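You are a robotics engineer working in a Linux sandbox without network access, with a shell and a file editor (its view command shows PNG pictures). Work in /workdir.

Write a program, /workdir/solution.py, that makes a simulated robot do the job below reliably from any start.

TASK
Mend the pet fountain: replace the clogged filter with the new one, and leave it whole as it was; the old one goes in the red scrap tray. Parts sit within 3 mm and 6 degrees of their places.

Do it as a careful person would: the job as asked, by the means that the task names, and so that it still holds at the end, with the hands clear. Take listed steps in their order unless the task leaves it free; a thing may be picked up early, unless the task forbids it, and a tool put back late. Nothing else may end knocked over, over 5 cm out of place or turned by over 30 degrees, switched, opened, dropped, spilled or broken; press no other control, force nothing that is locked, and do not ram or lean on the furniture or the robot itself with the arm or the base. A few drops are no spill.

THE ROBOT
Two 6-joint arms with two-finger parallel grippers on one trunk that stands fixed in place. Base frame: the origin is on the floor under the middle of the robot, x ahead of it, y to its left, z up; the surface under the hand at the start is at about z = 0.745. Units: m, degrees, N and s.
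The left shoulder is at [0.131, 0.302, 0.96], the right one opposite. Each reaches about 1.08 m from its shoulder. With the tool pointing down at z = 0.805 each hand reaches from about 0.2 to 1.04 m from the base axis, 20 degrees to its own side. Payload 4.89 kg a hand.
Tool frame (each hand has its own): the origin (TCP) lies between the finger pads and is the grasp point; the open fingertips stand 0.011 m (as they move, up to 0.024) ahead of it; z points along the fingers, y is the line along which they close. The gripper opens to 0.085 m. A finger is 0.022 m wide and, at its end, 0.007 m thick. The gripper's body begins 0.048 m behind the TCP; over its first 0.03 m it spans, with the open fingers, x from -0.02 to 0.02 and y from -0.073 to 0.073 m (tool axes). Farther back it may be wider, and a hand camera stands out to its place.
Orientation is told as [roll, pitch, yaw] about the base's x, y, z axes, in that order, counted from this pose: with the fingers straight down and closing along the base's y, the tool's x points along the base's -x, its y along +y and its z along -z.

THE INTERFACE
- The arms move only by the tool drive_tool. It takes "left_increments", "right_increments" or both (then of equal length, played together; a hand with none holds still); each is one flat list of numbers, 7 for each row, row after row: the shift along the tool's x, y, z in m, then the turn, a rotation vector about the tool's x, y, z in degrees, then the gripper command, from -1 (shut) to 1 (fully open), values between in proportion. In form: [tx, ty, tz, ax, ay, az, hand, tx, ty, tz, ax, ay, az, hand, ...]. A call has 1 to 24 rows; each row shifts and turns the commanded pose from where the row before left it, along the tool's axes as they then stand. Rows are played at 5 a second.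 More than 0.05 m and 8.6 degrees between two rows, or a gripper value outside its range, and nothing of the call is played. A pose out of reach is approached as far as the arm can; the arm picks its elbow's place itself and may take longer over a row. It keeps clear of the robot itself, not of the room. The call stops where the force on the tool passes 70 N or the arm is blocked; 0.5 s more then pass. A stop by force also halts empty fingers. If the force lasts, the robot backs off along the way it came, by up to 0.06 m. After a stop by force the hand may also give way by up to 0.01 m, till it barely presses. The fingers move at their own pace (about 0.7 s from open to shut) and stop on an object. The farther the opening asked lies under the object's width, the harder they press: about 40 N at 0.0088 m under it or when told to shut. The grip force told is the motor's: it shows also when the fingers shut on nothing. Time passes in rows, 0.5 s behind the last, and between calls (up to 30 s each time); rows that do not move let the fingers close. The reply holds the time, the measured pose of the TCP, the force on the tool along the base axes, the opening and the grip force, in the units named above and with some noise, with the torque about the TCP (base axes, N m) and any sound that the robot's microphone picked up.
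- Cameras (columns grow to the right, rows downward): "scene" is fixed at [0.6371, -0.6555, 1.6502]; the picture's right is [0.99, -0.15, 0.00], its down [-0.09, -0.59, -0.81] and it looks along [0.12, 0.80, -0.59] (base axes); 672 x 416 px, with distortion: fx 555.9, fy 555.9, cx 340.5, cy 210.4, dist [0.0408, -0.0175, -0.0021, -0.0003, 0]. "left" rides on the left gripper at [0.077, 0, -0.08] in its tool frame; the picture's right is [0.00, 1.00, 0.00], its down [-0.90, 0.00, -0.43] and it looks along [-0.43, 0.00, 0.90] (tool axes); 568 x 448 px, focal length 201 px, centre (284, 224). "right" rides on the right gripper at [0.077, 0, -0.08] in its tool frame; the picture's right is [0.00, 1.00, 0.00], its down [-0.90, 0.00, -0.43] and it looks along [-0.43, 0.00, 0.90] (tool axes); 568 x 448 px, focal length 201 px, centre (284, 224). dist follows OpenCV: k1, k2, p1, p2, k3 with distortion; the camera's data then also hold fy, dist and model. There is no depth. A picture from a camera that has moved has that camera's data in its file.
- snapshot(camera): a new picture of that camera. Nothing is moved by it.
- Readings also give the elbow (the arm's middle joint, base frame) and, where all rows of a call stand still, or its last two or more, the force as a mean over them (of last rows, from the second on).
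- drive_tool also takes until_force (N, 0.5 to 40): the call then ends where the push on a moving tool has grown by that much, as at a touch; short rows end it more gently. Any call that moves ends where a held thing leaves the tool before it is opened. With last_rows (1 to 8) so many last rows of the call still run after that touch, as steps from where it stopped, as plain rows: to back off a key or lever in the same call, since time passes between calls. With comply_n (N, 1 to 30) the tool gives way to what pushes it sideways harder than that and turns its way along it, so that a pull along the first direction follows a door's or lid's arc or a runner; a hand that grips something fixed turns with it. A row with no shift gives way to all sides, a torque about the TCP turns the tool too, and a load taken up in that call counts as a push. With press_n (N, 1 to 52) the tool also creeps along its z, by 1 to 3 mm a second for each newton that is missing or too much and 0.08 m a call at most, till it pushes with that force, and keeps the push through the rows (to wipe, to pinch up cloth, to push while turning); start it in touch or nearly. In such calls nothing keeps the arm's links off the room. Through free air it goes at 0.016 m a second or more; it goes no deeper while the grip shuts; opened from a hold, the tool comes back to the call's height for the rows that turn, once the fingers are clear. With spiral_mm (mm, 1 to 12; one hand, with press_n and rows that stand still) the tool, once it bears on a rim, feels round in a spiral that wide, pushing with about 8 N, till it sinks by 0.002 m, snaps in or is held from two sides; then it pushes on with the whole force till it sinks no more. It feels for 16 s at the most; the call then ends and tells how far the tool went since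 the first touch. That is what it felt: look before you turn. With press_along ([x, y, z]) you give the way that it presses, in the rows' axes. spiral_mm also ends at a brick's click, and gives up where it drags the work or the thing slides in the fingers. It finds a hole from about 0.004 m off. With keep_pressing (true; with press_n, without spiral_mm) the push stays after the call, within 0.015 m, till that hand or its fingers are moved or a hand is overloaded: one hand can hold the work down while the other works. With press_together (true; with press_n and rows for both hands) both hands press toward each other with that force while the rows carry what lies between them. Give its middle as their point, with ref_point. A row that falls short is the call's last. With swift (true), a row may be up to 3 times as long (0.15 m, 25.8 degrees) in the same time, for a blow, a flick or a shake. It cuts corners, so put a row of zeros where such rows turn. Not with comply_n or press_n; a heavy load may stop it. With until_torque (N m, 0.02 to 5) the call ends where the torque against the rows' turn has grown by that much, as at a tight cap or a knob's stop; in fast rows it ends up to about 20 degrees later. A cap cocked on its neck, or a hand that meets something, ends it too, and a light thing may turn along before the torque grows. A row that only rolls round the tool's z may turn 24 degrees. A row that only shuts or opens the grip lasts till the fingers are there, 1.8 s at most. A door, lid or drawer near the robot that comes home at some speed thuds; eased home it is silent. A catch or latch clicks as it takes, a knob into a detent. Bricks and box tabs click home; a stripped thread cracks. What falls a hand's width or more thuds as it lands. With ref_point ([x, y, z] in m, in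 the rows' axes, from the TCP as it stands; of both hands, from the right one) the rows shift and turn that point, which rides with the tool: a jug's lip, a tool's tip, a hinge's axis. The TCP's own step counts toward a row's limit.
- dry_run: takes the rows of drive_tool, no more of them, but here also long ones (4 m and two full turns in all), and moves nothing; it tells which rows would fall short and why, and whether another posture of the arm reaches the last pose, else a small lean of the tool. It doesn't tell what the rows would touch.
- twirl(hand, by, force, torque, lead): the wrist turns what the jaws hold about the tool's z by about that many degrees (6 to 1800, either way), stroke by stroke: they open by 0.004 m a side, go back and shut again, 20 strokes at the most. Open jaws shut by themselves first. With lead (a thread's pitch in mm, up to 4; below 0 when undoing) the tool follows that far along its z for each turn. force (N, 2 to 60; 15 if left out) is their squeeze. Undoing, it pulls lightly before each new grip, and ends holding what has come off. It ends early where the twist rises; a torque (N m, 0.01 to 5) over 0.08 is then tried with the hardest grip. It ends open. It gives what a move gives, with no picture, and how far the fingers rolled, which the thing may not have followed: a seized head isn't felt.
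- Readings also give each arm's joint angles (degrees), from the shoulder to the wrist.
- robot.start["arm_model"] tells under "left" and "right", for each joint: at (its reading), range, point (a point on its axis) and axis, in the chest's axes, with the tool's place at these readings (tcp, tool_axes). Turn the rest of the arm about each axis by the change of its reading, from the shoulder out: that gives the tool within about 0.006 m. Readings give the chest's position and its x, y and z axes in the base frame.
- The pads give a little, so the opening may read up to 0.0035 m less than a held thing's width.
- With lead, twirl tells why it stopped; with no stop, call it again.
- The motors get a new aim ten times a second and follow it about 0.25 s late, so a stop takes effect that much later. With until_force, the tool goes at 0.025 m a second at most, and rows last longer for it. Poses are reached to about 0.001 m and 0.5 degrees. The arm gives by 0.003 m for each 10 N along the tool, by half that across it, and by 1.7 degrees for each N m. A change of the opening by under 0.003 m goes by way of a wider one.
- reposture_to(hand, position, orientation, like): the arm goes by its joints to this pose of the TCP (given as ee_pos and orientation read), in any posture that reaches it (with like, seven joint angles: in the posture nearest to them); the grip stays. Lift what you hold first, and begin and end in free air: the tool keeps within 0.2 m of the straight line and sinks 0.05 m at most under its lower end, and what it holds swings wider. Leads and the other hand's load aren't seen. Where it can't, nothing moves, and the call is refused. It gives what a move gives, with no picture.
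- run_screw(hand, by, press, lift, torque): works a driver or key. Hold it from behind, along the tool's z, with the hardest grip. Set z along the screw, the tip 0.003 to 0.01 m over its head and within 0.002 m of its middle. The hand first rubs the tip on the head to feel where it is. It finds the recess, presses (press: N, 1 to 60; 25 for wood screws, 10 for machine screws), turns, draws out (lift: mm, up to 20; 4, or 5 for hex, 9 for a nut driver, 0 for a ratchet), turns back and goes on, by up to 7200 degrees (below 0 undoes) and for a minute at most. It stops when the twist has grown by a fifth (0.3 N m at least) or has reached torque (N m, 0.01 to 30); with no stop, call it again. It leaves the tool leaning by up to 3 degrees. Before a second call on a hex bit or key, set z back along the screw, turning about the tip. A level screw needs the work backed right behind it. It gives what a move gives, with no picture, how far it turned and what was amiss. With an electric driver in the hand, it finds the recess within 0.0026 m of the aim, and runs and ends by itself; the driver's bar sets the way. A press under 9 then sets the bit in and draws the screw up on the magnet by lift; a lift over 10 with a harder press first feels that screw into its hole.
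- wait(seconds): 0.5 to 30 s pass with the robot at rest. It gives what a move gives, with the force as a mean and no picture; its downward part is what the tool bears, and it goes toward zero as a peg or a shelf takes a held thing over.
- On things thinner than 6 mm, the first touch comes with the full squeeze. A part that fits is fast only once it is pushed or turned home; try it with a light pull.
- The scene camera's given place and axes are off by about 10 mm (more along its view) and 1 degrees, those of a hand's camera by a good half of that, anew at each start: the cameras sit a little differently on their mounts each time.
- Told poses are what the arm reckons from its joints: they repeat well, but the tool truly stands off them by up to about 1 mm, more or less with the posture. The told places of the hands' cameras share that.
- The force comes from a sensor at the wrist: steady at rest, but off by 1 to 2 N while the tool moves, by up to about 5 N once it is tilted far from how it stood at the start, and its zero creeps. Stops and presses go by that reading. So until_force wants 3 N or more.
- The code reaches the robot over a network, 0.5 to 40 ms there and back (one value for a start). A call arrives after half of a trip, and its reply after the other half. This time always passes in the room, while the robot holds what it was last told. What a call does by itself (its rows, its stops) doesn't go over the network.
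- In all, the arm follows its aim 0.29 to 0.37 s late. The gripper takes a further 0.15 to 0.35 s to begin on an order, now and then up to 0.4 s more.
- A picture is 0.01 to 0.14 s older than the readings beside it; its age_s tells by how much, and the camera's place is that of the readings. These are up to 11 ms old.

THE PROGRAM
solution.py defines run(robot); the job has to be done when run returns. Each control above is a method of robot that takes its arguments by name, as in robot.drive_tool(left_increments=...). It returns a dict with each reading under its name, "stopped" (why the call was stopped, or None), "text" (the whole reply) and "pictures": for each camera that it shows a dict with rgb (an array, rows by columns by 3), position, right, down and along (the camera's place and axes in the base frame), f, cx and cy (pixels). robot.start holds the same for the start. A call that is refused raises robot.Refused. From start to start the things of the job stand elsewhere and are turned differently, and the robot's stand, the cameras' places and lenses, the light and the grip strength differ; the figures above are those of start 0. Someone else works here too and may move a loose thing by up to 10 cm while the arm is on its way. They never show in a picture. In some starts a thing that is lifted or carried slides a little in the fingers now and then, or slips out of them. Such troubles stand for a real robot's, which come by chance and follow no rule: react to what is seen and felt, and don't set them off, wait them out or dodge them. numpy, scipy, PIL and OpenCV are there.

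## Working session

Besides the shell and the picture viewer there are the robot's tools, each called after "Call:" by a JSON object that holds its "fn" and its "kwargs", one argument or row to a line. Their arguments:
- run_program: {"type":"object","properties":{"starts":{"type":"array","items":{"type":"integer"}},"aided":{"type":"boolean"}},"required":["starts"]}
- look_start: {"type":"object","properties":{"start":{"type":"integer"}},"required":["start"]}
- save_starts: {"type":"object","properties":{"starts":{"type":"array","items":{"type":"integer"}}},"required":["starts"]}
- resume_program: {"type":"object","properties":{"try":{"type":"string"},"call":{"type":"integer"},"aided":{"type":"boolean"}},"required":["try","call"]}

Start 0 reads:
clock: 0.0
left_ee_pos: [0.5134, 0.5377, 1.0221]
left_orientation: [0.0, 0.0, 0.0]
left_force: [0.0, 0.0, 0.0]
left_wrist_torque: [0.0, 0.0, 0.0]
left_width: 0.085
left_finger_force: 0.1
left_joint angles: [-31.1, -3.2, 0.0, 111.1, 107.9, 90.0, -31.1]
left_elbow: [0.0429, 0.4021, 1.3841]
right_ee_pos: [0.4717, 0.0465, 1.128]
right_orientation: [0.0, 0.0, 0.1]
right_force: [0.0, 0.0, 0.0]
right_wrist_torque: [0.0, 0.0, 0.0]
right_width: 0.085
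right_finger_force: 0.0
right_joint angles: [36.1, 15.8, 0.0, 74.1, 89.9, 90.0, 36.1]
right_elbow: [0.1491, -0.3461, 1.3689]
chest position: [0.0, 0.0001, 0.96]
chest axes: [[1.0, 0.0004, 0.0], [-0.0004, 1.0, 0.0], [0.0, 0.0, 1.0]]
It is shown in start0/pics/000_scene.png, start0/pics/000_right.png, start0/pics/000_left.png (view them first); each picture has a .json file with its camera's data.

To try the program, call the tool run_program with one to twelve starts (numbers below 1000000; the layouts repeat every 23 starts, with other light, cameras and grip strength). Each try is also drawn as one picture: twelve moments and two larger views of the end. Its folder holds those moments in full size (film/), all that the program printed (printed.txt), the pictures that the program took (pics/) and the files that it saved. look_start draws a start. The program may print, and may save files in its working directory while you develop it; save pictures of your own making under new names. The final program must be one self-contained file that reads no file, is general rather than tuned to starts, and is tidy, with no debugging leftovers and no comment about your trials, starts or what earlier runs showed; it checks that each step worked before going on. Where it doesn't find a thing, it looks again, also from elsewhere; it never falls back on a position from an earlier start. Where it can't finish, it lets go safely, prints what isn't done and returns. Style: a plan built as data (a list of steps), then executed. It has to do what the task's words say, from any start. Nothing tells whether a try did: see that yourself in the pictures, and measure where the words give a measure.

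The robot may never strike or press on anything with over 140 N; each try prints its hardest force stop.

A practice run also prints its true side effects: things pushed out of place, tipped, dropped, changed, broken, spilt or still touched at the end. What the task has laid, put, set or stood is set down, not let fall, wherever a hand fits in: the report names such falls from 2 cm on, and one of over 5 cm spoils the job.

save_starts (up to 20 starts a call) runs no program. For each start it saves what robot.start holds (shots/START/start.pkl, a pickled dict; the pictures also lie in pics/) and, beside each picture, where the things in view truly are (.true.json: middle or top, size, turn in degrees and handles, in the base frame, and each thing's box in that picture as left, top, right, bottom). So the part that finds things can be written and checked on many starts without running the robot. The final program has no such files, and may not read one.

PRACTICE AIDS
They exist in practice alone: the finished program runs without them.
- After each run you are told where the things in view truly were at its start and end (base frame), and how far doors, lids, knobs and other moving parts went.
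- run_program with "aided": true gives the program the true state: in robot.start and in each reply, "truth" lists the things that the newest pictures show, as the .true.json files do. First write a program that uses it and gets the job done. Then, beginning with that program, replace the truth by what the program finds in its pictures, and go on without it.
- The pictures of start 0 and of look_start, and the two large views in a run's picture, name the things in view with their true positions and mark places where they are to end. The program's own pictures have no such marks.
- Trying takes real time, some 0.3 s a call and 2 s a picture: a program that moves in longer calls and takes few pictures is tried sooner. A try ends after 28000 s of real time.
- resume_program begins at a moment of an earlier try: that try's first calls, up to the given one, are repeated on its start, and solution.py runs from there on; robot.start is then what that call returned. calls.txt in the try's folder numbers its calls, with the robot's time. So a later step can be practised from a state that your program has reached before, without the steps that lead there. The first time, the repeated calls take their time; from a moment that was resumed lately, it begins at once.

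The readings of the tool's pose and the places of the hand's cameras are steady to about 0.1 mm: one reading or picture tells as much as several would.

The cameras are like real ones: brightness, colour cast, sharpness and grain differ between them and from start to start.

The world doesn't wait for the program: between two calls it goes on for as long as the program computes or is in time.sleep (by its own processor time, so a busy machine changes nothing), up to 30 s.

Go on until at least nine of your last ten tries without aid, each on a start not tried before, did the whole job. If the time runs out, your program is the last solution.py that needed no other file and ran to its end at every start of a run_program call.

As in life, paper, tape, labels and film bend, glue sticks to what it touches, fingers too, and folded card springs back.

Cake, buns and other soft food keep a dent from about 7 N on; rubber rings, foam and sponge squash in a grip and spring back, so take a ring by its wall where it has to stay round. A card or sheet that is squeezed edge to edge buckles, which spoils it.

```bash
cd /workdir; ls -laR . | head -50; for f in start0/pics/*.json; do echo $f; cat $f; echo; done; nproc; python3 -V
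```

```text
.:
total 16
drwxr-xr-x  4 agent agent 4096 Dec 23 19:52 .
drwxr-xr-x 22 root  root  4096 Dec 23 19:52 ..
drwxr-xr-x  2 agent agent 4096 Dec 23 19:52 pics
drwxr-xr-x  3 agent agent 4096 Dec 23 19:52 start0

./pics:
total 8
drwxr-xr-x 2 agent agent 4096 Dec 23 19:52 .
drwxr-xr-x 4 agent agent 4096 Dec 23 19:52 ..

./start0:
total 12
drwxr-xr-x 3 agent agent 4096 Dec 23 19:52 .
drwxr-xr-x 4 agent agent 4096 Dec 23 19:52 ..
drwxr-xr-x 2 agent agent 4096 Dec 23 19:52 pics

./start0/pics:
total 1276
drwxr-xr-x 2 agent agent   4096 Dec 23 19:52 .
drwxr-xr-x 3 agent agent   4096 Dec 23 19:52 ..
-rw-r--r-- 1 agent agent    194 Jan  1  1970 000_left.json
-rw-r--r-- 1 agent agent 378001 Jan  1  1970 000_left.png
-rw-r--r-- 1 agent agent    194 Jan  1  1970 000_right.json
-rw-r--r-- 1 agent agent 410596 Jan  1  1970 000_right.png
-rw-r--r-- 1 agent agent    276 Jan  1  1970 000_scene.json
-rw-r--r-- 1 agent agent 488255 Jan  1  1970 000_scene.png
start0/pics/000_left.json
{"position": [0.4372, 0.5378, 1.1024], "right": [0.0004, 1.0, 0.0007], "down": [0.9028, -0.0006, 0.4302], "along": [0.4302, 0.0004, -0.9028], "f": 200.9, "cx": 284.0, "cy": 224.0, "age_s": 0.12}
start0/pics/000_right.json
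{"position": [0.3949, 0.0468, 1.2081], "right": [-0.001, 1.0, 0.0013], "down": [0.9028, 0.0004, 0.4299], "along": [0.4299, 0.0015, -0.9028], "f": 200.9, "cx": 284.0, "cy": 224.0, "age_s": 0.119}
start0/pics/000_scene.json
{"position": [0.6371, -0.6555, 1.6502], "right": [0.9889, -0.1484, 0.0], "down": [-0.0879, -0.5854, -0.806], "along": [0.1196, 0.797, -0.592], "f": 555.9, "cx": 340.5, "cy": 210.4, "fy": 555.9, "dist": [0.0408, -0.0175, -0.0021, -0.0003, 0], "model": "radial", "age_s": 0.115}
2
Python 3.13.15
```

View /workdir/start0/pics/000_scene.png

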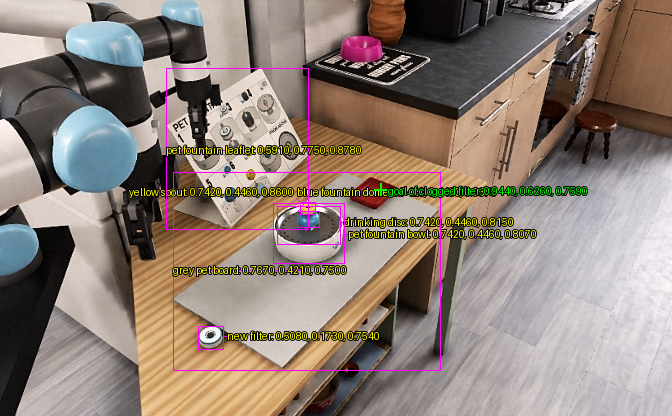

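View /workdir/start0/pics/000_right.png

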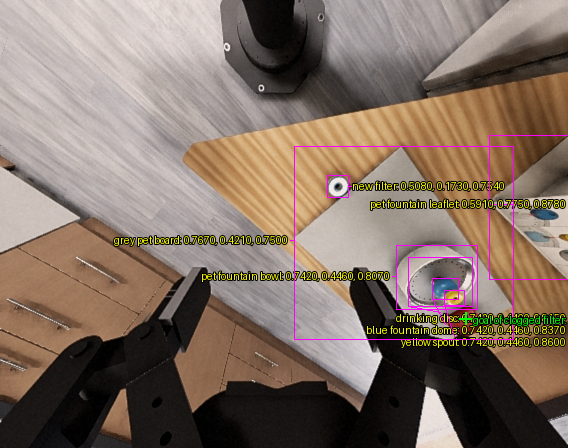

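View /workdir/start0/pics/000_left.png

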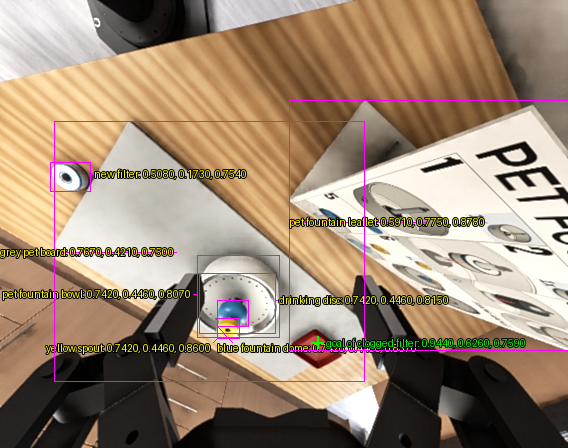

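Call:
{"fn": "save_starts", "kwargs": {
  "starts": [0,1,2,3,4,5,6,7,8,9,10,11]
}}

```text
shots/0: start.pkl, pics/000_scene.true.json, pics/000_right.true.json, pics/000_left.true.json
shots/1: start.pkl, pics/000_scene.true.json, pics/000_right.true.json, pics/000_left.true.json
shots/2: start.pkl, pics/000_scene.true.json, pics/000_right.true.json, pics/000_left.true.json
shots/3: start.pkl, pics/000_scene.true.json, pics/000_right.true.json, pics/000_left.true.json
shots/4: start.pkl, pics/000_scene.true.json, pics/000_right.true.json, pics/000_left.true.json
shots/5: start.pkl, pics/000_scene.true.json, pics/000_right.true.json, pics/000_left.true.json
shots/6: start.pkl, pics/000_scene.true.json, pics/000_right.true.json, pics/000_left.true.json
shots/7: start.pkl, pics/000_scene.true.json, pics/000_right.true.json, pics/000_left.true.json
shots/8: start.pkl, pics/000_scene.true.json, pics/000_right.true.json, pics/000_left.true.json
shots/9: start.pkl, pics/000_scene.true.json, pics/000_right.true.json, pics/000_left.true.json
shots/10: start.pkl, pics/000_scene.true.json, pics/000_right.true.json, pics/000_left.true.json
shots/11: start.pkl, pics/000_scene.true.json, pics/000_right.true.json, pics/000_left.true.json
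```

Call:
{"fn": "save_starts", "kwargs": {
  "starts": [12,13,14,15,16,17,18,19,20,21,22]
}}

```text
shots/12: start.pkl, pics/000_scene.true.json, pics/000_right.true.json, pics/000_left.true.json
shots/13: start.pkl, pics/000_scene.true.json, pics/000_right.true.json, pics/000_left.true.json
shots/14: start.pkl, pics/000_scene.true.json, pics/000_right.true.json, pics/000_left.true.json
shots/15: start.pkl, pics/000_scene.true.json, pics/000_right.true.json, pics/000_left.true.json
shots/16: start.pkl, pics/000_scene.true.json, pics/000_right.true.json, pics/000_left.true.json
shots/17: start.pkl, pics/000_scene.true.json, pics/000_right.true.json, pics/000_left.true.json
shots/18: start.pkl, pics/000_scene.true.json, pics/000_right.true.json, pics/000_left.true.json
shots/19: start.pkl, pics/000_scene.true.json, pics/000_right.true.json, pics/000_left.true.json
shots/20: start.pkl, pics/000_scene.true.json, pics/000_right.true.json, pics/000_left.true.json
shots/21: start.pkl, pics/000_scene.true.json, pics/000_right.true.json, pics/000_left.true.json
shots/22: start.pkl, pics/000_scene.true.json, pics/000_right.true.json, pics/000_left.true.json
```

```bash
cd /workdir; ls -R shots/0; cat shots/0/pics/000_scene.true.json; echo; python3 -c "
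import pickle
s=pickle.load(open('shots/0/start.pkl','rb'))
for k,v in s.items():
    if k=='pictures':
        for c,p in v.items(): print(c,{a:(b if a!='rgb' else b.shape) for a,b in p.items()})
    else: print(k,':',v)
"
```

```text
shots/0:
pics
start.pkl

shots/0/pics:
000_left.json
000_left.png
000_left.true.json
000_right.json
000_right.png
000_right.true.json
000_scene.json
000_scene.png
000_scene.true.json
{"time_s": 0.0, "things": [{"name": "new filter", "centre": [0.508, 0.173, 0.754], "size": [0.046, 0.046, 0.018], "yaw": -21.0, "tilt": 0, "foot_top_z": [0.745, 0.763], "box": [198, 326, 223, 349]}, {"name": "drinking disc", "centre": [0.742, 0.446, 0.815], "size": [0.156, 0.156, 0.022], "yaw": 45.0, "tilt": 0, "foot_top_z": [0.804, 0.826], "box": [277, 206, 340, 244]}, {"name": "blue fountain dome", "centre": [0.742, 0.446, 0.837], "size": [0.054, 0.054, 0.023], "yaw": 45.0, "tilt": 0, "foot_top_z": [0.826, 0.849], "box": [297, 211, 319, 227]}, {"name": "yellow spout", "centre": [0.742, 0.446, 0.86], "size": [0.036, 0.036, 0.017], "yaw": 45.0, "tilt": 0, "foot_top_z": [0.852, 0.869], "box": [300, 202, 315, 214]}, {"name": "pet scrap", "top": [0.944, 0.626, 0.759], "size": [0.104, 0.084], "yaw": 45.0}, {"name": "pet fountain leaflet", "centre": [0.591, 0.775, 0.878], "size": [0.42, 0.193, 0.265], "yaw": 55.0, "tilt": 0, "foot_top_z": [0.745, 1.01], "box": [166, 68, 308, 229]}, {"name": "pet fountain bowl", "centre": [0.742, 0.446, 0.807], "size": [0.173, 0.173, 0.105], "yaw": 45.0, "tilt": 0, "foot_top_z": [0.755, 0.86], "box": [273, 203, 344, 263]}, {"name": "grey pet board", "centre": [0.767, 0.421, 0.75], "size": [0.66, 0.32, 0.01], "yaw": 45.0, "tilt": 0, "foot_top_z": [0.745, 0.755], "box": [173, 172, 440, 370]}]}
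stopped : None
text : clock: 0.0
left_ee_pos: [0.5134, 0.5377, 1.0221]
left_orientation: [0.0, 0.0, 0.0]
left_force: [0.0, 0.0, 0.0]
left_wrist_torque: [0.0, 0.0, 0.0]
left_width: 0.085
left_finger_force: 0.1
left_joint angles: [-31.1, -3.2, 0.0, 111.1, 107.9, 90.0, -31.1]
left_elbow: [0.0429, 0.4021, 1.3841]
right_ee_pos: [0.4717, 0.0465, 1.128]
right_orientation: [0.0, 0.0, 0.1]
right_force: [0.0, 0.0, 0.0]
right_wrist_torque: [0.0, 0.0, 0.0]
right_width: 0.085
right_finger_force: 0.0
right_joint angles: [36.1, 15.8, 0.0, 74.1, 89.9, 90.0, 36.1]
right_elbow: [0.1491, -0.3461, 1.3689]
chest position: [0.0, 0.0001, 0.96]
chest axes: [[1.0, 0.0004, 0.0], [-0.0004, 1.0, 0.0], [0.0, 0.0, 1.0]]
clock : 0.0
left_ee_pos : [0.5134, 0.5377, 1.0221]
left_orientation : [0.0, 0.0, 0.0]
left_force : [0.0, 0.0, 0.0]
left_wrist_torque : [0.0, 0.0, 0.0]
left_width : 0.085
left_finger_force : 0.1
left_joint angles : [-31.1, -3.2, 0.0, 111.1, 107.9, 90.0, -31.1]
left_elbow : [0.0429, 0.4021, 1.3841]
right_ee_pos : [0.4717, 0.0465, 1.128]
right_orientation : [0.0, 0.0, 0.1]
right_force : [0.0, 0.0, 0.0]
right_wrist_torque : [0.0, 0.0, 0.0]
right_width : 0.085
right_finger_force : 0.0
right_joint angles : [36.1, 15.8, 0.0, 74.1, 89.9, 90.0, 36.1]
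right_elbow : [0.1491, -0.3461, 1.3689]
chest position : [0.0, 0.0001, 0.96]
chest axes : [[1.0, 0.0004, 0.0], [-0.0004, 1.0, 0.0], [0.0, 0.0, 1.0]]
scene {'position': array([ 0.6371, -0.6555,  1.6502]), 'right': array([ 0.9889, -0.1484,  0.    ]), 'down': array([-0.0879, -0.5854, -0.806 ]), 'along': array([ 0.1196,  0.797 , -0.592 ]), 'f': 555.9, 'cx': 340.5, 'cy': 210.4, 'fy': 555.9, 'dist': array([ 0.0408, -0.0175, -0.0021, -0.0003,  0.    ]), 'model': 'radial', 'age_s': 0.115, 'rgb': (416, 672, 3)}
right {'position': array([0.3949, 0.0468, 1.2081]), 'right': array([-0.001 ,  1.    ,  0.0013]), 'down': array([9.028e-01, 4.000e-04, 4.299e-01]), 'along': array([ 0.4299,  0.0015, -0.9028]), 'f': 200.9, 'cx': 284.0, 'cy': 224.0, 'age_s': 0.119, 'rgb': (448, 568, 3)}
left {'position': array([0.4372, 0.5378, 1.1024]), 'right': array([4.e-04, 1.e+00, 7.e-04]), 'down': array([ 9.028e-01, -6.000e-04,  4.302e-01]), 'along': array([ 4.302e-01,  4.000e-04, -9.028e-01]), 'f': 200.9, 'cx': 284.0, 'cy': 224.0, 'age_s': 0.12, 'rgb': (448, 568, 3)}
arm_model : {'left': {'at': [-31.11, -3.23, 0.0, 111.1, 107.88, 89.99, -31.14], 'range': [[-170.0, 170.0], [-95.0, 112.0], [0.0, 0.0], [2.0, 164.0], [-66.0, 273.0], [-170.0, 170.0], [-175.0, 175.0]], 'point': [[0.06, 0.42, 0.0], [0.1313, 0.3018, 0.0], [0.1313, 0.3018, 0.0], [0.0431, 0.4016, 0.4243], [0.3625, 0.5944, 0.3041], [0.4281, 0.4857, 0.3041], [0.5138, 0.5373, 0.2041]], 'axis': [[0.0, 0.0, -1.0], [-0.5167, 0.8562, 0.0], [0.0, 0.0, 0.0], [-0.5167, 0.8562, 0.0], [0.5167, -0.8562, 0.0], [0.8562, 0.5167, 0.0002], [-0.0003, 0.0001, 1.0]], 'slides': [False, False, False, False, False, False, False], 'tcp': [0.5138, 0.5373, 0.062], 'tool_axes': [[-1.0, 0.0005, -0.0003], [0.0005, 1.0, -0.0001], [0.0003, -0.0001, -1.0]]}, 'right': {'at': [36.11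, 15.76, 0.0, 74.12, 89.89, 89.98, 36.08], 'range': [[-170.0, 170.0], [-95.0, 112.0], [0.0, 0.0], [2.0, 164.0], [-66.0, 273.0], [-170.0, 170.0], [-175.0, 175.0]], 'point': [[0.06, -0.42, 0.0], [-0.0213, -0.3085, 0.0], [-0.0213, -0.3085, 0.0], [0.1491, -0.3463, 0.409], [0.4658, -0.1153, 0.4099], [0.391, -0.0127, 0.4099], [0.4718, 0.0463, 0.3099]], 'axis': [[0.0, 0.0, 1.0], [-0.5893, 0.8079, 0.0], [0.0, 0.0, 0.0], [-0.5893, 0.8079, 0.0], [0.5893, -0.8079, 0.0], [-0.8079, -0.5893, -0.0002], [-0.0001, 0.0005, -1.0]], 'slides': [False, False, False, False, False, False, False], 'tcp': [0.4717, 0.0463, 0.1679], 'tool_axes': [[-1.0, -0.0005, 0.0001], [-0.0005, 1.0, 0.0005], [-0.0001, 0.0005, -1.0]]}}
```

```bash
cd /workdir; cat > summ.py <<'E'
import pickle,json,numpy as np
for i in range(23):
    s=pickle.load(open(f'shots/{i}/start.pkl','rb'))
    T={}
    for c in ['scene','left','right']:
        for t in json.load(open(f'shots/{i}/pics/000_{c}.true.json'))['things']:
            T.setdefault(t['name'],dict(t,cams=[]))['cams'].append(c[0])
    print('==',i,'L',s['left_ee_pos'],s['left_orientation'],'R',s['right_ee_pos'],s['right_orientation'],'chest',s['chest position'],'scene',s['pictures']['scene']['position'])
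    for n,t in T.items():
        print('   ',n,t.get('centre',t.get('top')),t['size'],t['yaw'],t.get('foot_top_z'),''.join(t['cams']))
E
python3 summ.py
```

```text
== 0 L [0.5134, 0.5377, 1.0221] [0.0, 0.0, 0.0] R [0.4717, 0.0465, 1.128] [0.0, 0.0, 0.1] chest [0.0, 0.0001, 0.96] scene [ 0.6371 -0.6555  1.6502]
    new filter [0.508, 0.173, 0.754] [0.046, 0.046, 0.018] -21.0 [0.745, 0.763] slr
    drinking disc [0.742, 0.446, 0.815] [0.156, 0.156, 0.022] 45.0 [0.804, 0.826] slr
    blue fountain dome [0.742, 0.446, 0.837] [0.054, 0.054, 0.023] 45.0 [0.826, 0.849] slr
    yellow spout [0.742, 0.446, 0.86] [0.036, 0.036, 0.017] 45.0 [0.852, 0.869] slr
    pet scrap [0.944, 0.626, 0.759] [0.104, 0.084] 45.0 None slr
    pet fountain leaflet [0.591, 0.775, 0.878] [0.42, 0.193, 0.265] 55.0 [0.745, 1.01] slr
    pet fountain bowl [0.742, 0.446, 0.807] [0.173, 0.173, 0.105] 45.0 [0.755, 0.86] slr
    grey pet board [0.767, 0.421, 0.75] [0.66, 0.32, 0.01] 45.0 [0.745, 0.755] slr
== 1 L [0.3569, 0.3127, 1.0791] [0.0, 0.0, 0.1] R [0.5536, -0.0854, 1.1029] [0.0, 0.0, 0.1] chest [0.0001, 0.0002, 0.9599] scene [ 2.136  -0.1076  1.7851]
    new filter [0.717, 0.046, 0.764] [0.046, 0.046, 0.018] 49.0 [0.755, 0.773] slr
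    drinking disc [0.884, 0.234, 0.815] [0.156, 0.156, 0.022] 45.0 [0.804, 0.826] slr
    blue fountain dome [0.884, 0.234, 0.837] [0.054, 0.054, 0.023] 45.0 [0.826, 0.849] slr
    yellow spout [0.884, 0.234, 0.86] [0.036, 0.036, 0.017] 45.0 [0.852, 0.869] slr
    pet scrap [1.085, 0.414, 0.759] [0.104, 0.084] 45.0 None slr
== 2 L [0.3448, 0.3258, 1.1091] [0.0, 0.0, 0.0] R [0.4738, -0.0197, 1.1187] [0.0, 0.0, 0.0] chest [0.0, 0.0001, 0.96] scene [ 0.7523 -0.4329  1.5879]
    new filter [0.695, 0.111, 0.764] [0.046, 0.046, 0.018] 45.0 [0.755, 0.773] slr
    drinking disc [0.884, 0.233, 0.815] [0.156, 0.156, 0.022] 45.0 [0.804, 0.826] slr
    blue fountain dome [0.884, 0.233, 0.837] [0.054, 0.054, 0.023] 45.0 [0.826, 0.849] slr
    yellow spout [0.884, 0.233, 0.86] [0.036, 0.036, 0.017] 45.0 [0.852, 0.869] slr
    pet scrap [1.085, 0.414, 0.759] [0.104, 0.084] 45.0 None slr
== 3 L [0.3514, 0.3191, 1.0971] [0.0, 0.1, 0.2] R [0.5531, -0.0911, 1.0933] [0.1, 0.0, 0.1] chest [0.0001, 0.0001, 0.96] scene [ 0.7133 -0.5706  1.421 ]
    new filter [0.667, 0.024, 0.764] [0.046, 0.046, 0.018] -165.0 [0.755, 0.773] slr
    drinking disc [0.884, 0.234, 0.815] [0.156, 0.156, 0.022] 45.0 [0.804, 0.826] slr
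    blue fountain dome [0.884, 0.234, 0.837] [0.054, 0.054, 0.023] 45.0 [0.826, 0.849] slr
    yellow spout [0.884, 0.234, 0.86] [0.036, 0.036, 0.017] 45.0 [0.852, 0.869] slr
    pet scrap [1.085, 0.414, 0.759] [0.104, 0.084] 45.0 None slr
== 4 L [0.3927, 0.2658, 1.1173] [0.0, 0.1, 0.1] R [0.5523, -0.0947, 1.1107] [0.0, 0.0, 0.0] chest [-0.0, -0.0, 0.9599] scene [ 0.5598 -0.4842  1.4203]
    new filter [0.701, 0.063, 0.764] [0.046, 0.046, 0.018] 31.0 [0.755, 0.773] slr
    drinking disc [0.884, 0.234, 0.815] [0.156, 0.156, 0.022] 45.0 [0.804, 0.826] slr
    blue fountain dome [0.884, 0.234, 0.837] [0.054, 0.054, 0.023] 45.0 [0.826, 0.849] slr
    yellow spout [0.884, 0.234, 0.86] [0.036, 0.036, 0.017] 45.0 [0.852, 0.869] slr
    pet scrap [1.085, 0.414, 0.759] [0.104, 0.084] 45.0 None slr
== 5 L [0.39, 0.2703, 1.1074] [0.0, 0.0, 0.1] R [0.5551, -0.0776, 1.0572] [0.1, 0.0, 0.0] chest [-0.0001, -0.0, 0.9601] scene [ 0.9839 -0.6609  1.8831]
    new filter [0.778, -0.073, 0.764] [0.046, 0.046, 0.018] -173.0 [0.755, 0.773] slr
    drinking disc [0.884, 0.234, 0.815] [0.156, 0.156, 0.022] 45.0 [0.804, 0.826] slr
    blue fountain dome [0.884, 0.234, 0.837] [0.054, 0.054, 0.023] 45.0 [0.826, 0.849] slr
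    yellow spout [0.884, 0.234, 0.86] [0.036, 0.036, 0.017] 45.0 [0.852, 0.869] slr
    pet scrap [1.085, 0.414, 0.759] [0.104, 0.084] 45.0 None slr
== 6 L [0.3977, 0.2583, 1.1296] [0.0, 0.0, 0.0] R [0.5497, -0.108, 1.0569] [0.0, 0.0, 0.1] chest [-0.0002, 0.0, 0.9602] scene [ 1.0416 -0.6241  1.9039]
    new filter [0.766, 0.063, 0.764] [0.046, 0.046, 0.018] 59.0 [0.755, 0.773] slr
    drinking disc [0.884, 0.234, 0.815] [0.156, 0.156, 0.022] 45.0 [0.804, 0.826] slr
    blue fountain dome [0.884, 0.234, 0.837] [0.054, 0.054, 0.023] 45.0 [0.826, 0.849] slr
    yellow spout [0.884, 0.234, 0.86] [0.036, 0.036, 0.017] 45.0 [0.852, 0.869] slr
    pet scrap [1.085, 0.414, 0.759] [0.104, 0.084] 45.0 None slr
== 7 L [0.3852, 0.2769, 1.0599] [-0.1, -0.1, 0.0] R [0.5578, -0.0479, 1.0339] [0.0, 0.1, 0.2] chest [0.0, 0.0, 0.96] scene [2.1069 0.7908 1.8421]
    new filter [0.703, 0.042, 0.764] [0.046, 0.046, 0.018] 131.0 [0.755, 0.773] slr
    drinking disc [0.884, 0.233, 0.815] [0.156, 0.156, 0.022] 45.0 [0.804, 0.826] slr
    blue fountain dome [0.884, 0.233, 0.837] [0.054, 0.054, 0.023] 45.0 [0.826, 0.849] slr
    yellow spout [0.884, 0.233, 0.86] [0.036, 0.036, 0.017] 45.0 [0.852, 0.869] slr
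    pet scrap [1.085, 0.414, 0.759] [0.104, 0.084] 45.0 None slr
== 8 L [0.4027, 0.2507, 1.1112] [-0.1, 0.0, 0.1] R [0.5548, -0.081, 1.0445] [0.0, 0.0, 0.0] chest [0.0001, 0.0001, 0.9598] scene [ 0.8165 -0.6603  1.4025]
    new filter [0.789, -0.128, 0.764] [0.046, 0.046, 0.018] 132.0 [0.755, 0.773] slr
    drinking disc [0.919, 0.198, 0.815] [0.156, 0.156, 0.022] 45.0 [0.804, 0.826] slr
    blue fountain dome [0.919, 0.198, 0.837] [0.054, 0.054, 0.023] 45.0 [0.826, 0.849] slr
    yellow spout [0.919, 0.198, 0.86] [0.036, 0.036, 0.017] 45.0 [0.852, 0.869] slr
    pet scrap [1.121, 0.379, 0.759] [0.104, 0.084] 45.0 None slr
== 9 L [0.4002, 0.2546, 1.0373] [0.0, -0.1, 0.0] R [0.5526, -0.0932, 1.0542] [0.0, 0.0, 0.1] chest [-0.0, -0.0001, 0.9601] scene [2.5641 0.2207 2.1538]
    new filter [0.766, 0.021, 0.764] [0.046, 0.046, 0.018] 34.0 [0.755, 0.773] slr
    drinking disc [0.884, 0.234, 0.815] [0.156, 0.156, 0.022] 45.0 [0.804, 0.826] slr
    blue fountain dome [0.884, 0.234, 0.837] [0.054, 0.054, 0.023] 45.0 [0.826, 0.849] slr
    yellow spout [0.884, 0.234, 0.86] [0.036, 0.036, 0.017] 45.0 [0.852, 0.869] slr
    pet scrap [1.085, 0.414, 0.759] [0.104, 0.084] 45.0 None slr
    pet fountain leaflet [0.703, 0.497, 0.878] [0.42, 0.193, 0.265] 29.0 [0.745, 1.01] slr
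== 10 L [0.4758, 0.2958, 1.0797] [0.0, -0.1, 0.1] R [0.5516, -0.0997, 1.1219] [0.1, 0.0, 0.0] chest [-0.0001, -0.0001, 0.9601] scene [ 0.6261 -0.4938  1.4748]
    new filter [0.829, -0.027, 0.764] [0.046, 0.046, 0.018] -26.0 [0.755, 0.773] slr
    drinking disc [0.884, 0.234, 0.815] [0.156, 0.156, 0.022] 45.0 [0.804, 0.826] slr
    blue fountain dome [0.884, 0.234, 0.837] [0.054, 0.054, 0.023] 45.0 [0.826, 0.849] slr
    yellow spout [0.884, 0.234, 0.86] [0.036, 0.036, 0.017] 45.0 [0.852, 0.869] slr
    pet scrap [1.085, 0.414, 0.759] [0.104, 0.084] 45.0 None slr
    pet fountain leaflet [0.69, 0.455, 0.878] [0.42, 0.193, 0.265] 45.0 [0.745, 1.01] slr
== 11 L [0.3876, 0.2719, 1.1216] [0.0, 0.0, 0.0] R [0.4737, -0.0287, 1.1284] [0.0, 0.0, 0.0] chest [0.0, -0.0001, 0.9598] scene [ 0.7254 -0.5743  1.385 ]
    new filter [0.667, 0.021, 0.764] [0.046, 0.046, 0.018] 55.0 [0.755, 0.773] slr
    drinking disc [0.884, 0.233, 0.815] [0.156, 0.156, 0.022] 45.0 [0.804, 0.826] slr
    blue fountain dome [0.884, 0.233, 0.837] [0.054, 0.054, 0.023] 45.0 [0.826, 0.849] slr
    yellow spout [0.884, 0.233, 0.86] [0.036, 0.036, 0.017] 45.0 [0.852, 0.869] slr
    pet scrap [1.085, 0.414, 0.759] [0.104, 0.084] 45.0 None slr
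== 12 L [0.3897, 0.2704, 1.0366] [0.0, -0.1, 0.0] R [0.5462, -0.1263, 1.096] [0.0, -0.1, 0.0] chest [-0.0, -0.0, 0.9599] scene [1.8685 0.0835 1.597 ]
    new filter [0.728, -0.066, 0.764] [0.046, 0.046, 0.018] -82.0 [0.755, 0.773] slr
    drinking disc [0.884, 0.233, 0.815] [0.156, 0.156, 0.022] 45.0 [0.804, 0.826] slr
    blue fountain dome [0.884, 0.233, 0.837] [0.054, 0.054, 0.023] 45.0 [0.826, 0.849] slr
    yellow spout [0.884, 0.233, 0.86] [0.036, 0.036, 0.017] 45.0 [0.852, 0.869] slr
    pet scrap [1.085, 0.414, 0.759] [0.104, 0.084] 45.0 None slr
== 13 L [0.3934, 0.2651, 1.069] [0.0, 0.0, 0.0] R [0.5581, -0.0507, 1.047] [0.0, 0.0, 0.0] chest [-0.0001, -0.0, 0.9601] scene [ 0.5747 -0.345   1.5479]
    new filter [0.709, 0.122, 0.764] [0.046, 0.046, 0.018] -22.0 [0.755, 0.773] slr
    drinking disc [0.884, 0.233, 0.815] [0.156, 0.156, 0.022] 45.0 [0.804, 0.826] slr
    blue fountain dome [0.884, 0.233, 0.837] [0.054, 0.054, 0.023] 45.0 [0.826, 0.849] slr
    yellow spout [0.884, 0.233, 0.86] [0.036, 0.036, 0.017] 45.0 [0.852, 0.869] slr
    pet scrap [1.085, 0.414, 0.759] [0.104, 0.084] 45.0 None slr
== 14 L [0.3906, 0.2691, 1.0493] [0.0, 0.0, 0.1] R [0.5407, -0.1483, 1.1025] [0.0, 0.0, 0.0] chest [0.0, 0.0001, 0.9598] scene [ 0.8692 -0.6266  1.4328]
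    new filter [0.815, -0.025, 0.764] [0.046, 0.046, 0.018] -122.0 [0.755, 0.773] slr
    drinking disc [0.919, 0.198, 0.815] [0.156, 0.156, 0.022] 45.0 [0.804, 0.826] slr
    blue fountain dome [0.919, 0.198, 0.837] [0.054, 0.054, 0.023] 45.0 [0.826, 0.849] slr
    yellow spout [0.919, 0.198, 0.86] [0.036, 0.036, 0.017] 45.0 [0.852, 0.869] slr
    pet scrap [1.121, 0.378, 0.759] [0.104, 0.084] 45.0 None slr
== 15 L [0.3898, 0.2699, 1.0786] [0.0, 0.0, 0.0] R [0.4731, -0.0304, 1.1288] [0.0, 0.0, 0.0] chest [0.0002, 0.0, 0.9599] scene [ 0.6017 -0.8711  1.6068]
    new filter [0.825, -0.023, 0.764] [0.046, 0.046, 0.018] 101.0 [0.755, 0.773] slr
    drinking disc [0.884, 0.233, 0.815] [0.156, 0.156, 0.022] 45.0 [0.804, 0.826] slr
    blue fountain dome [0.884, 0.233, 0.837] [0.054, 0.054, 0.023] 45.0 [0.826, 0.849] slr
    yellow spout [0.884, 0.233, 0.86] [0.036, 0.036, 0.017] 45.0 [0.852, 0.869] slr
    pet scrap [1.085, 0.414, 0.759] [0.104, 0.084] 45.0 None slr
== 16 L [0.3976, 0.258, 1.085] [0.0, 0.0, 0.0] R [0.5545, -0.0816, 1.0285] [0.1, 0.1, 0.1] chest [0.0001, -0.0, 0.96] scene [ 0.8004 -0.372   1.6367]
    new filter [0.641, -0.026, 0.754] [0.046, 0.046, 0.018] -72.0 [0.745, 0.763] slr
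    drinking disc [0.884, 0.234, 0.815] [0.156, 0.156, 0.022] 45.0 [0.804, 0.826] slr
    blue fountain dome [0.884, 0.234, 0.837] [0.054, 0.054, 0.023] 45.0 [0.826, 0.849] slr
    yellow spout [0.884, 0.234, 0.86] [0.036, 0.036, 0.017] 45.0 [0.852, 0.869] slr
    pet scrap [1.085, 0.414, 0.759] [0.104, 0.084] 45.0 None slr
== 17 L [0.3824, 0.2803, 1.0427] [-0.1, -0.1, 0.1] R [0.5481, -0.1158, 1.0456] [0.0, 0.0, 0.1] chest [-0.0, 0.0, 0.9601] scene [1.4    0.671  1.5023]
    new filter [0.762, 0.039, 0.764] [0.046, 0.046, 0.018] -144.0 [0.755, 0.773] slr
    drinking disc [0.884, 0.234, 0.815] [0.156, 0.156, 0.022] 45.0 [0.804, 0.826] slr
    blue fountain dome [0.884, 0.234, 0.837] [0.054, 0.054, 0.023] 45.0 [0.826, 0.849] slr
    yellow spout [0.884, 0.234, 0.86] [0.036, 0.036, 0.017] 45.0 [0.852, 0.869] slr
    pet scrap [1.085, 0.414, 0.759] [0.104, 0.084] 45.0 None slr
    pet fountain leaflet [0.68, 0.468, 0.878] [0.42, 0.193, 0.265] 57.0 [0.745, 1.01] slr
== 18 L [0.3965, 0.2603, 1.09] [0.0, 0.0, 0.0] R [0.5587, -0.0423, 1.0869] [0.0, 0.0, 0.0] chest [-0.0002, 0.0, 0.9599] scene [1.8233 0.6059 1.5829]
    new filter [0.671, 0.091, 0.764] [0.046, 0.046, 0.018] -131.0 [0.755, 0.773] slr
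    drinking disc [0.884, 0.233, 0.815] [0.156, 0.156, 0.022] 45.0 [0.804, 0.826] slr
    blue fountain dome [0.884, 0.233, 0.837] [0.054, 0.054, 0.023] 45.0 [0.826, 0.849] slr
    yellow spout [0.884, 0.233, 0.86] [0.036, 0.036, 0.017] 45.0 [0.852, 0.869] slr
    pet scrap [1.085, 0.414, 0.759] [0.104, 0.084] 45.0 None slr
    pet fountain leaflet [0.692, 0.452, 0.878] [0.42, 0.193, 0.265] 49.0 [0.745, 1.01] slr
== 19 L [0.4527, 0.3873, 1.1158] [0.0, 0.0, 0.1] R [0.5596, -0.0247, 1.0348] [0.0, 0.0, 0.0] chest [-0.0002, -0.0002, 0.9601] scene [ 0.626  -0.4141  1.4151]
    new filter [0.636, 0.09, 0.764] [0.046, 0.046, 0.018] 40.0 [0.755, 0.773] slr
    drinking disc [0.849, 0.339, 0.815] [0.156, 0.156, 0.022] 45.0 [0.804, 0.826] slr
    blue fountain dome [0.849, 0.339, 0.837] [0.054, 0.054, 0.023] 45.0 [0.826, 0.849] slr
    yellow spout [0.849, 0.339, 0.86] [0.036, 0.036, 0.017] 45.0 [0.852, 0.869] slr
    pet scrap [1.05, 0.52, 0.759] [0.104, 0.084] 45.0 None slr
    pet fountain leaflet [0.671, 0.566, 0.878] [0.42, 0.193, 0.265] 34.0 [0.745, 1.01] slr
== 20 L [0.364, 0.3038, 1.0949] [0.0, 0.0, 0.0] R [0.5856, -0.112, 1.0374] [0.0, -0.2, 0.1] chest [-0.0001, 0.0002, 0.96] scene [2.2615 0.2843 1.7843]
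    new filter [0.764, -0.048, 0.764] [0.046, 0.046, 0.018] -66.0 [0.755, 0.773] slr
    drinking disc [0.884, 0.233, 0.815] [0.156, 0.156, 0.022] 45.0 [0.804, 0.826] slr
    blue fountain dome [0.884, 0.233, 0.837] [0.054, 0.054, 0.023] 45.0 [0.826, 0.849] slr
    yellow spout [0.884, 0.233, 0.86] [0.036, 0.036, 0.017] 45.0 [0.852, 0.869] slr
    pet scrap [1.085, 0.414, 0.759] [0.104, 0.084] 45.0 None slr
    pet fountain leaflet [0.684, 0.434, 0.878] [0.42, 0.193, 0.265] 41.0 [0.745, 1.01] slr
== 21 L [0.3467, 0.3238, 1.0372] [0.0, 0.0, 0.0] R [0.5452, -0.1301, 1.0664] [0.0, 0.0, 0.0] chest [-0.0, -0.0002, 0.9601] scene [2.0786 0.3813 1.933 ]
    new filter [0.66, 0.052, 0.764] [0.046, 0.046, 0.018] 64.0 [0.755, 0.773] slr
    drinking disc [0.884, 0.233, 0.815] [0.156, 0.156, 0.022] 45.0 [0.804, 0.826] slr
    blue fountain dome [0.884, 0.233, 0.837] [0.054, 0.054, 0.023] 45.0 [0.826, 0.849] slr
    yellow spout [0.884, 0.233, 0.86] [0.036, 0.036, 0.017] 45.0 [0.852, 0.869] slr
    pet scrap [1.085, 0.414, 0.759] [0.104, 0.084] 45.0 None slr
== 22 L [0.3697, 0.297, 1.0892] [-0.1, -0.1, 0.1] R [0.5519, -0.0936, 1.1253] [0.0, 0.1, 0.0] chest [-0.0, 0.0, 0.96] scene [ 0.7673 -0.8885  1.5848]
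    new filter [0.765, -0.017, 0.764] [0.046, 0.046, 0.018] 145.0 [0.755, 0.773] slr
    drinking disc [0.884, 0.233, 0.815] [0.156, 0.156, 0.022] 45.0 [0.804, 0.826] slr
    blue fountain dome [0.884, 0.233, 0.837] [0.054, 0.054, 0.023] 45.0 [0.826, 0.849] slr
    yellow spout [0.884, 0.233, 0.86] [0.036, 0.036, 0.017] 45.0 [0.852, 0.869] slr
    pet scrap [1.085, 0.414, 0.759] [0.104, 0.084] 45.0 None slr
    pet fountain leaflet [0.662, 0.454, 0.878] [0.42, 0.193, 0.265] 53.0 [0.745, 1.01] slr
```

```bash
cd /workdir; mkdir -p my; python3 -c "
from PIL import Image
import pickle
for k in range(4):
    W=Image.new('RGB',(672*3,416*2))
    for j in range(6):
        i=k*6+j
        if i>22: break
        s=pickle.load(open(f'shots/{i}/start.pkl','rb'))
        W.paste(Image.fromarray(s['pictures']['scene']['rgb']),(672*(j%3),416*(j//3)))
    W.save(f'my/scenes{k}.png')
"
```

```text
(no output)
```

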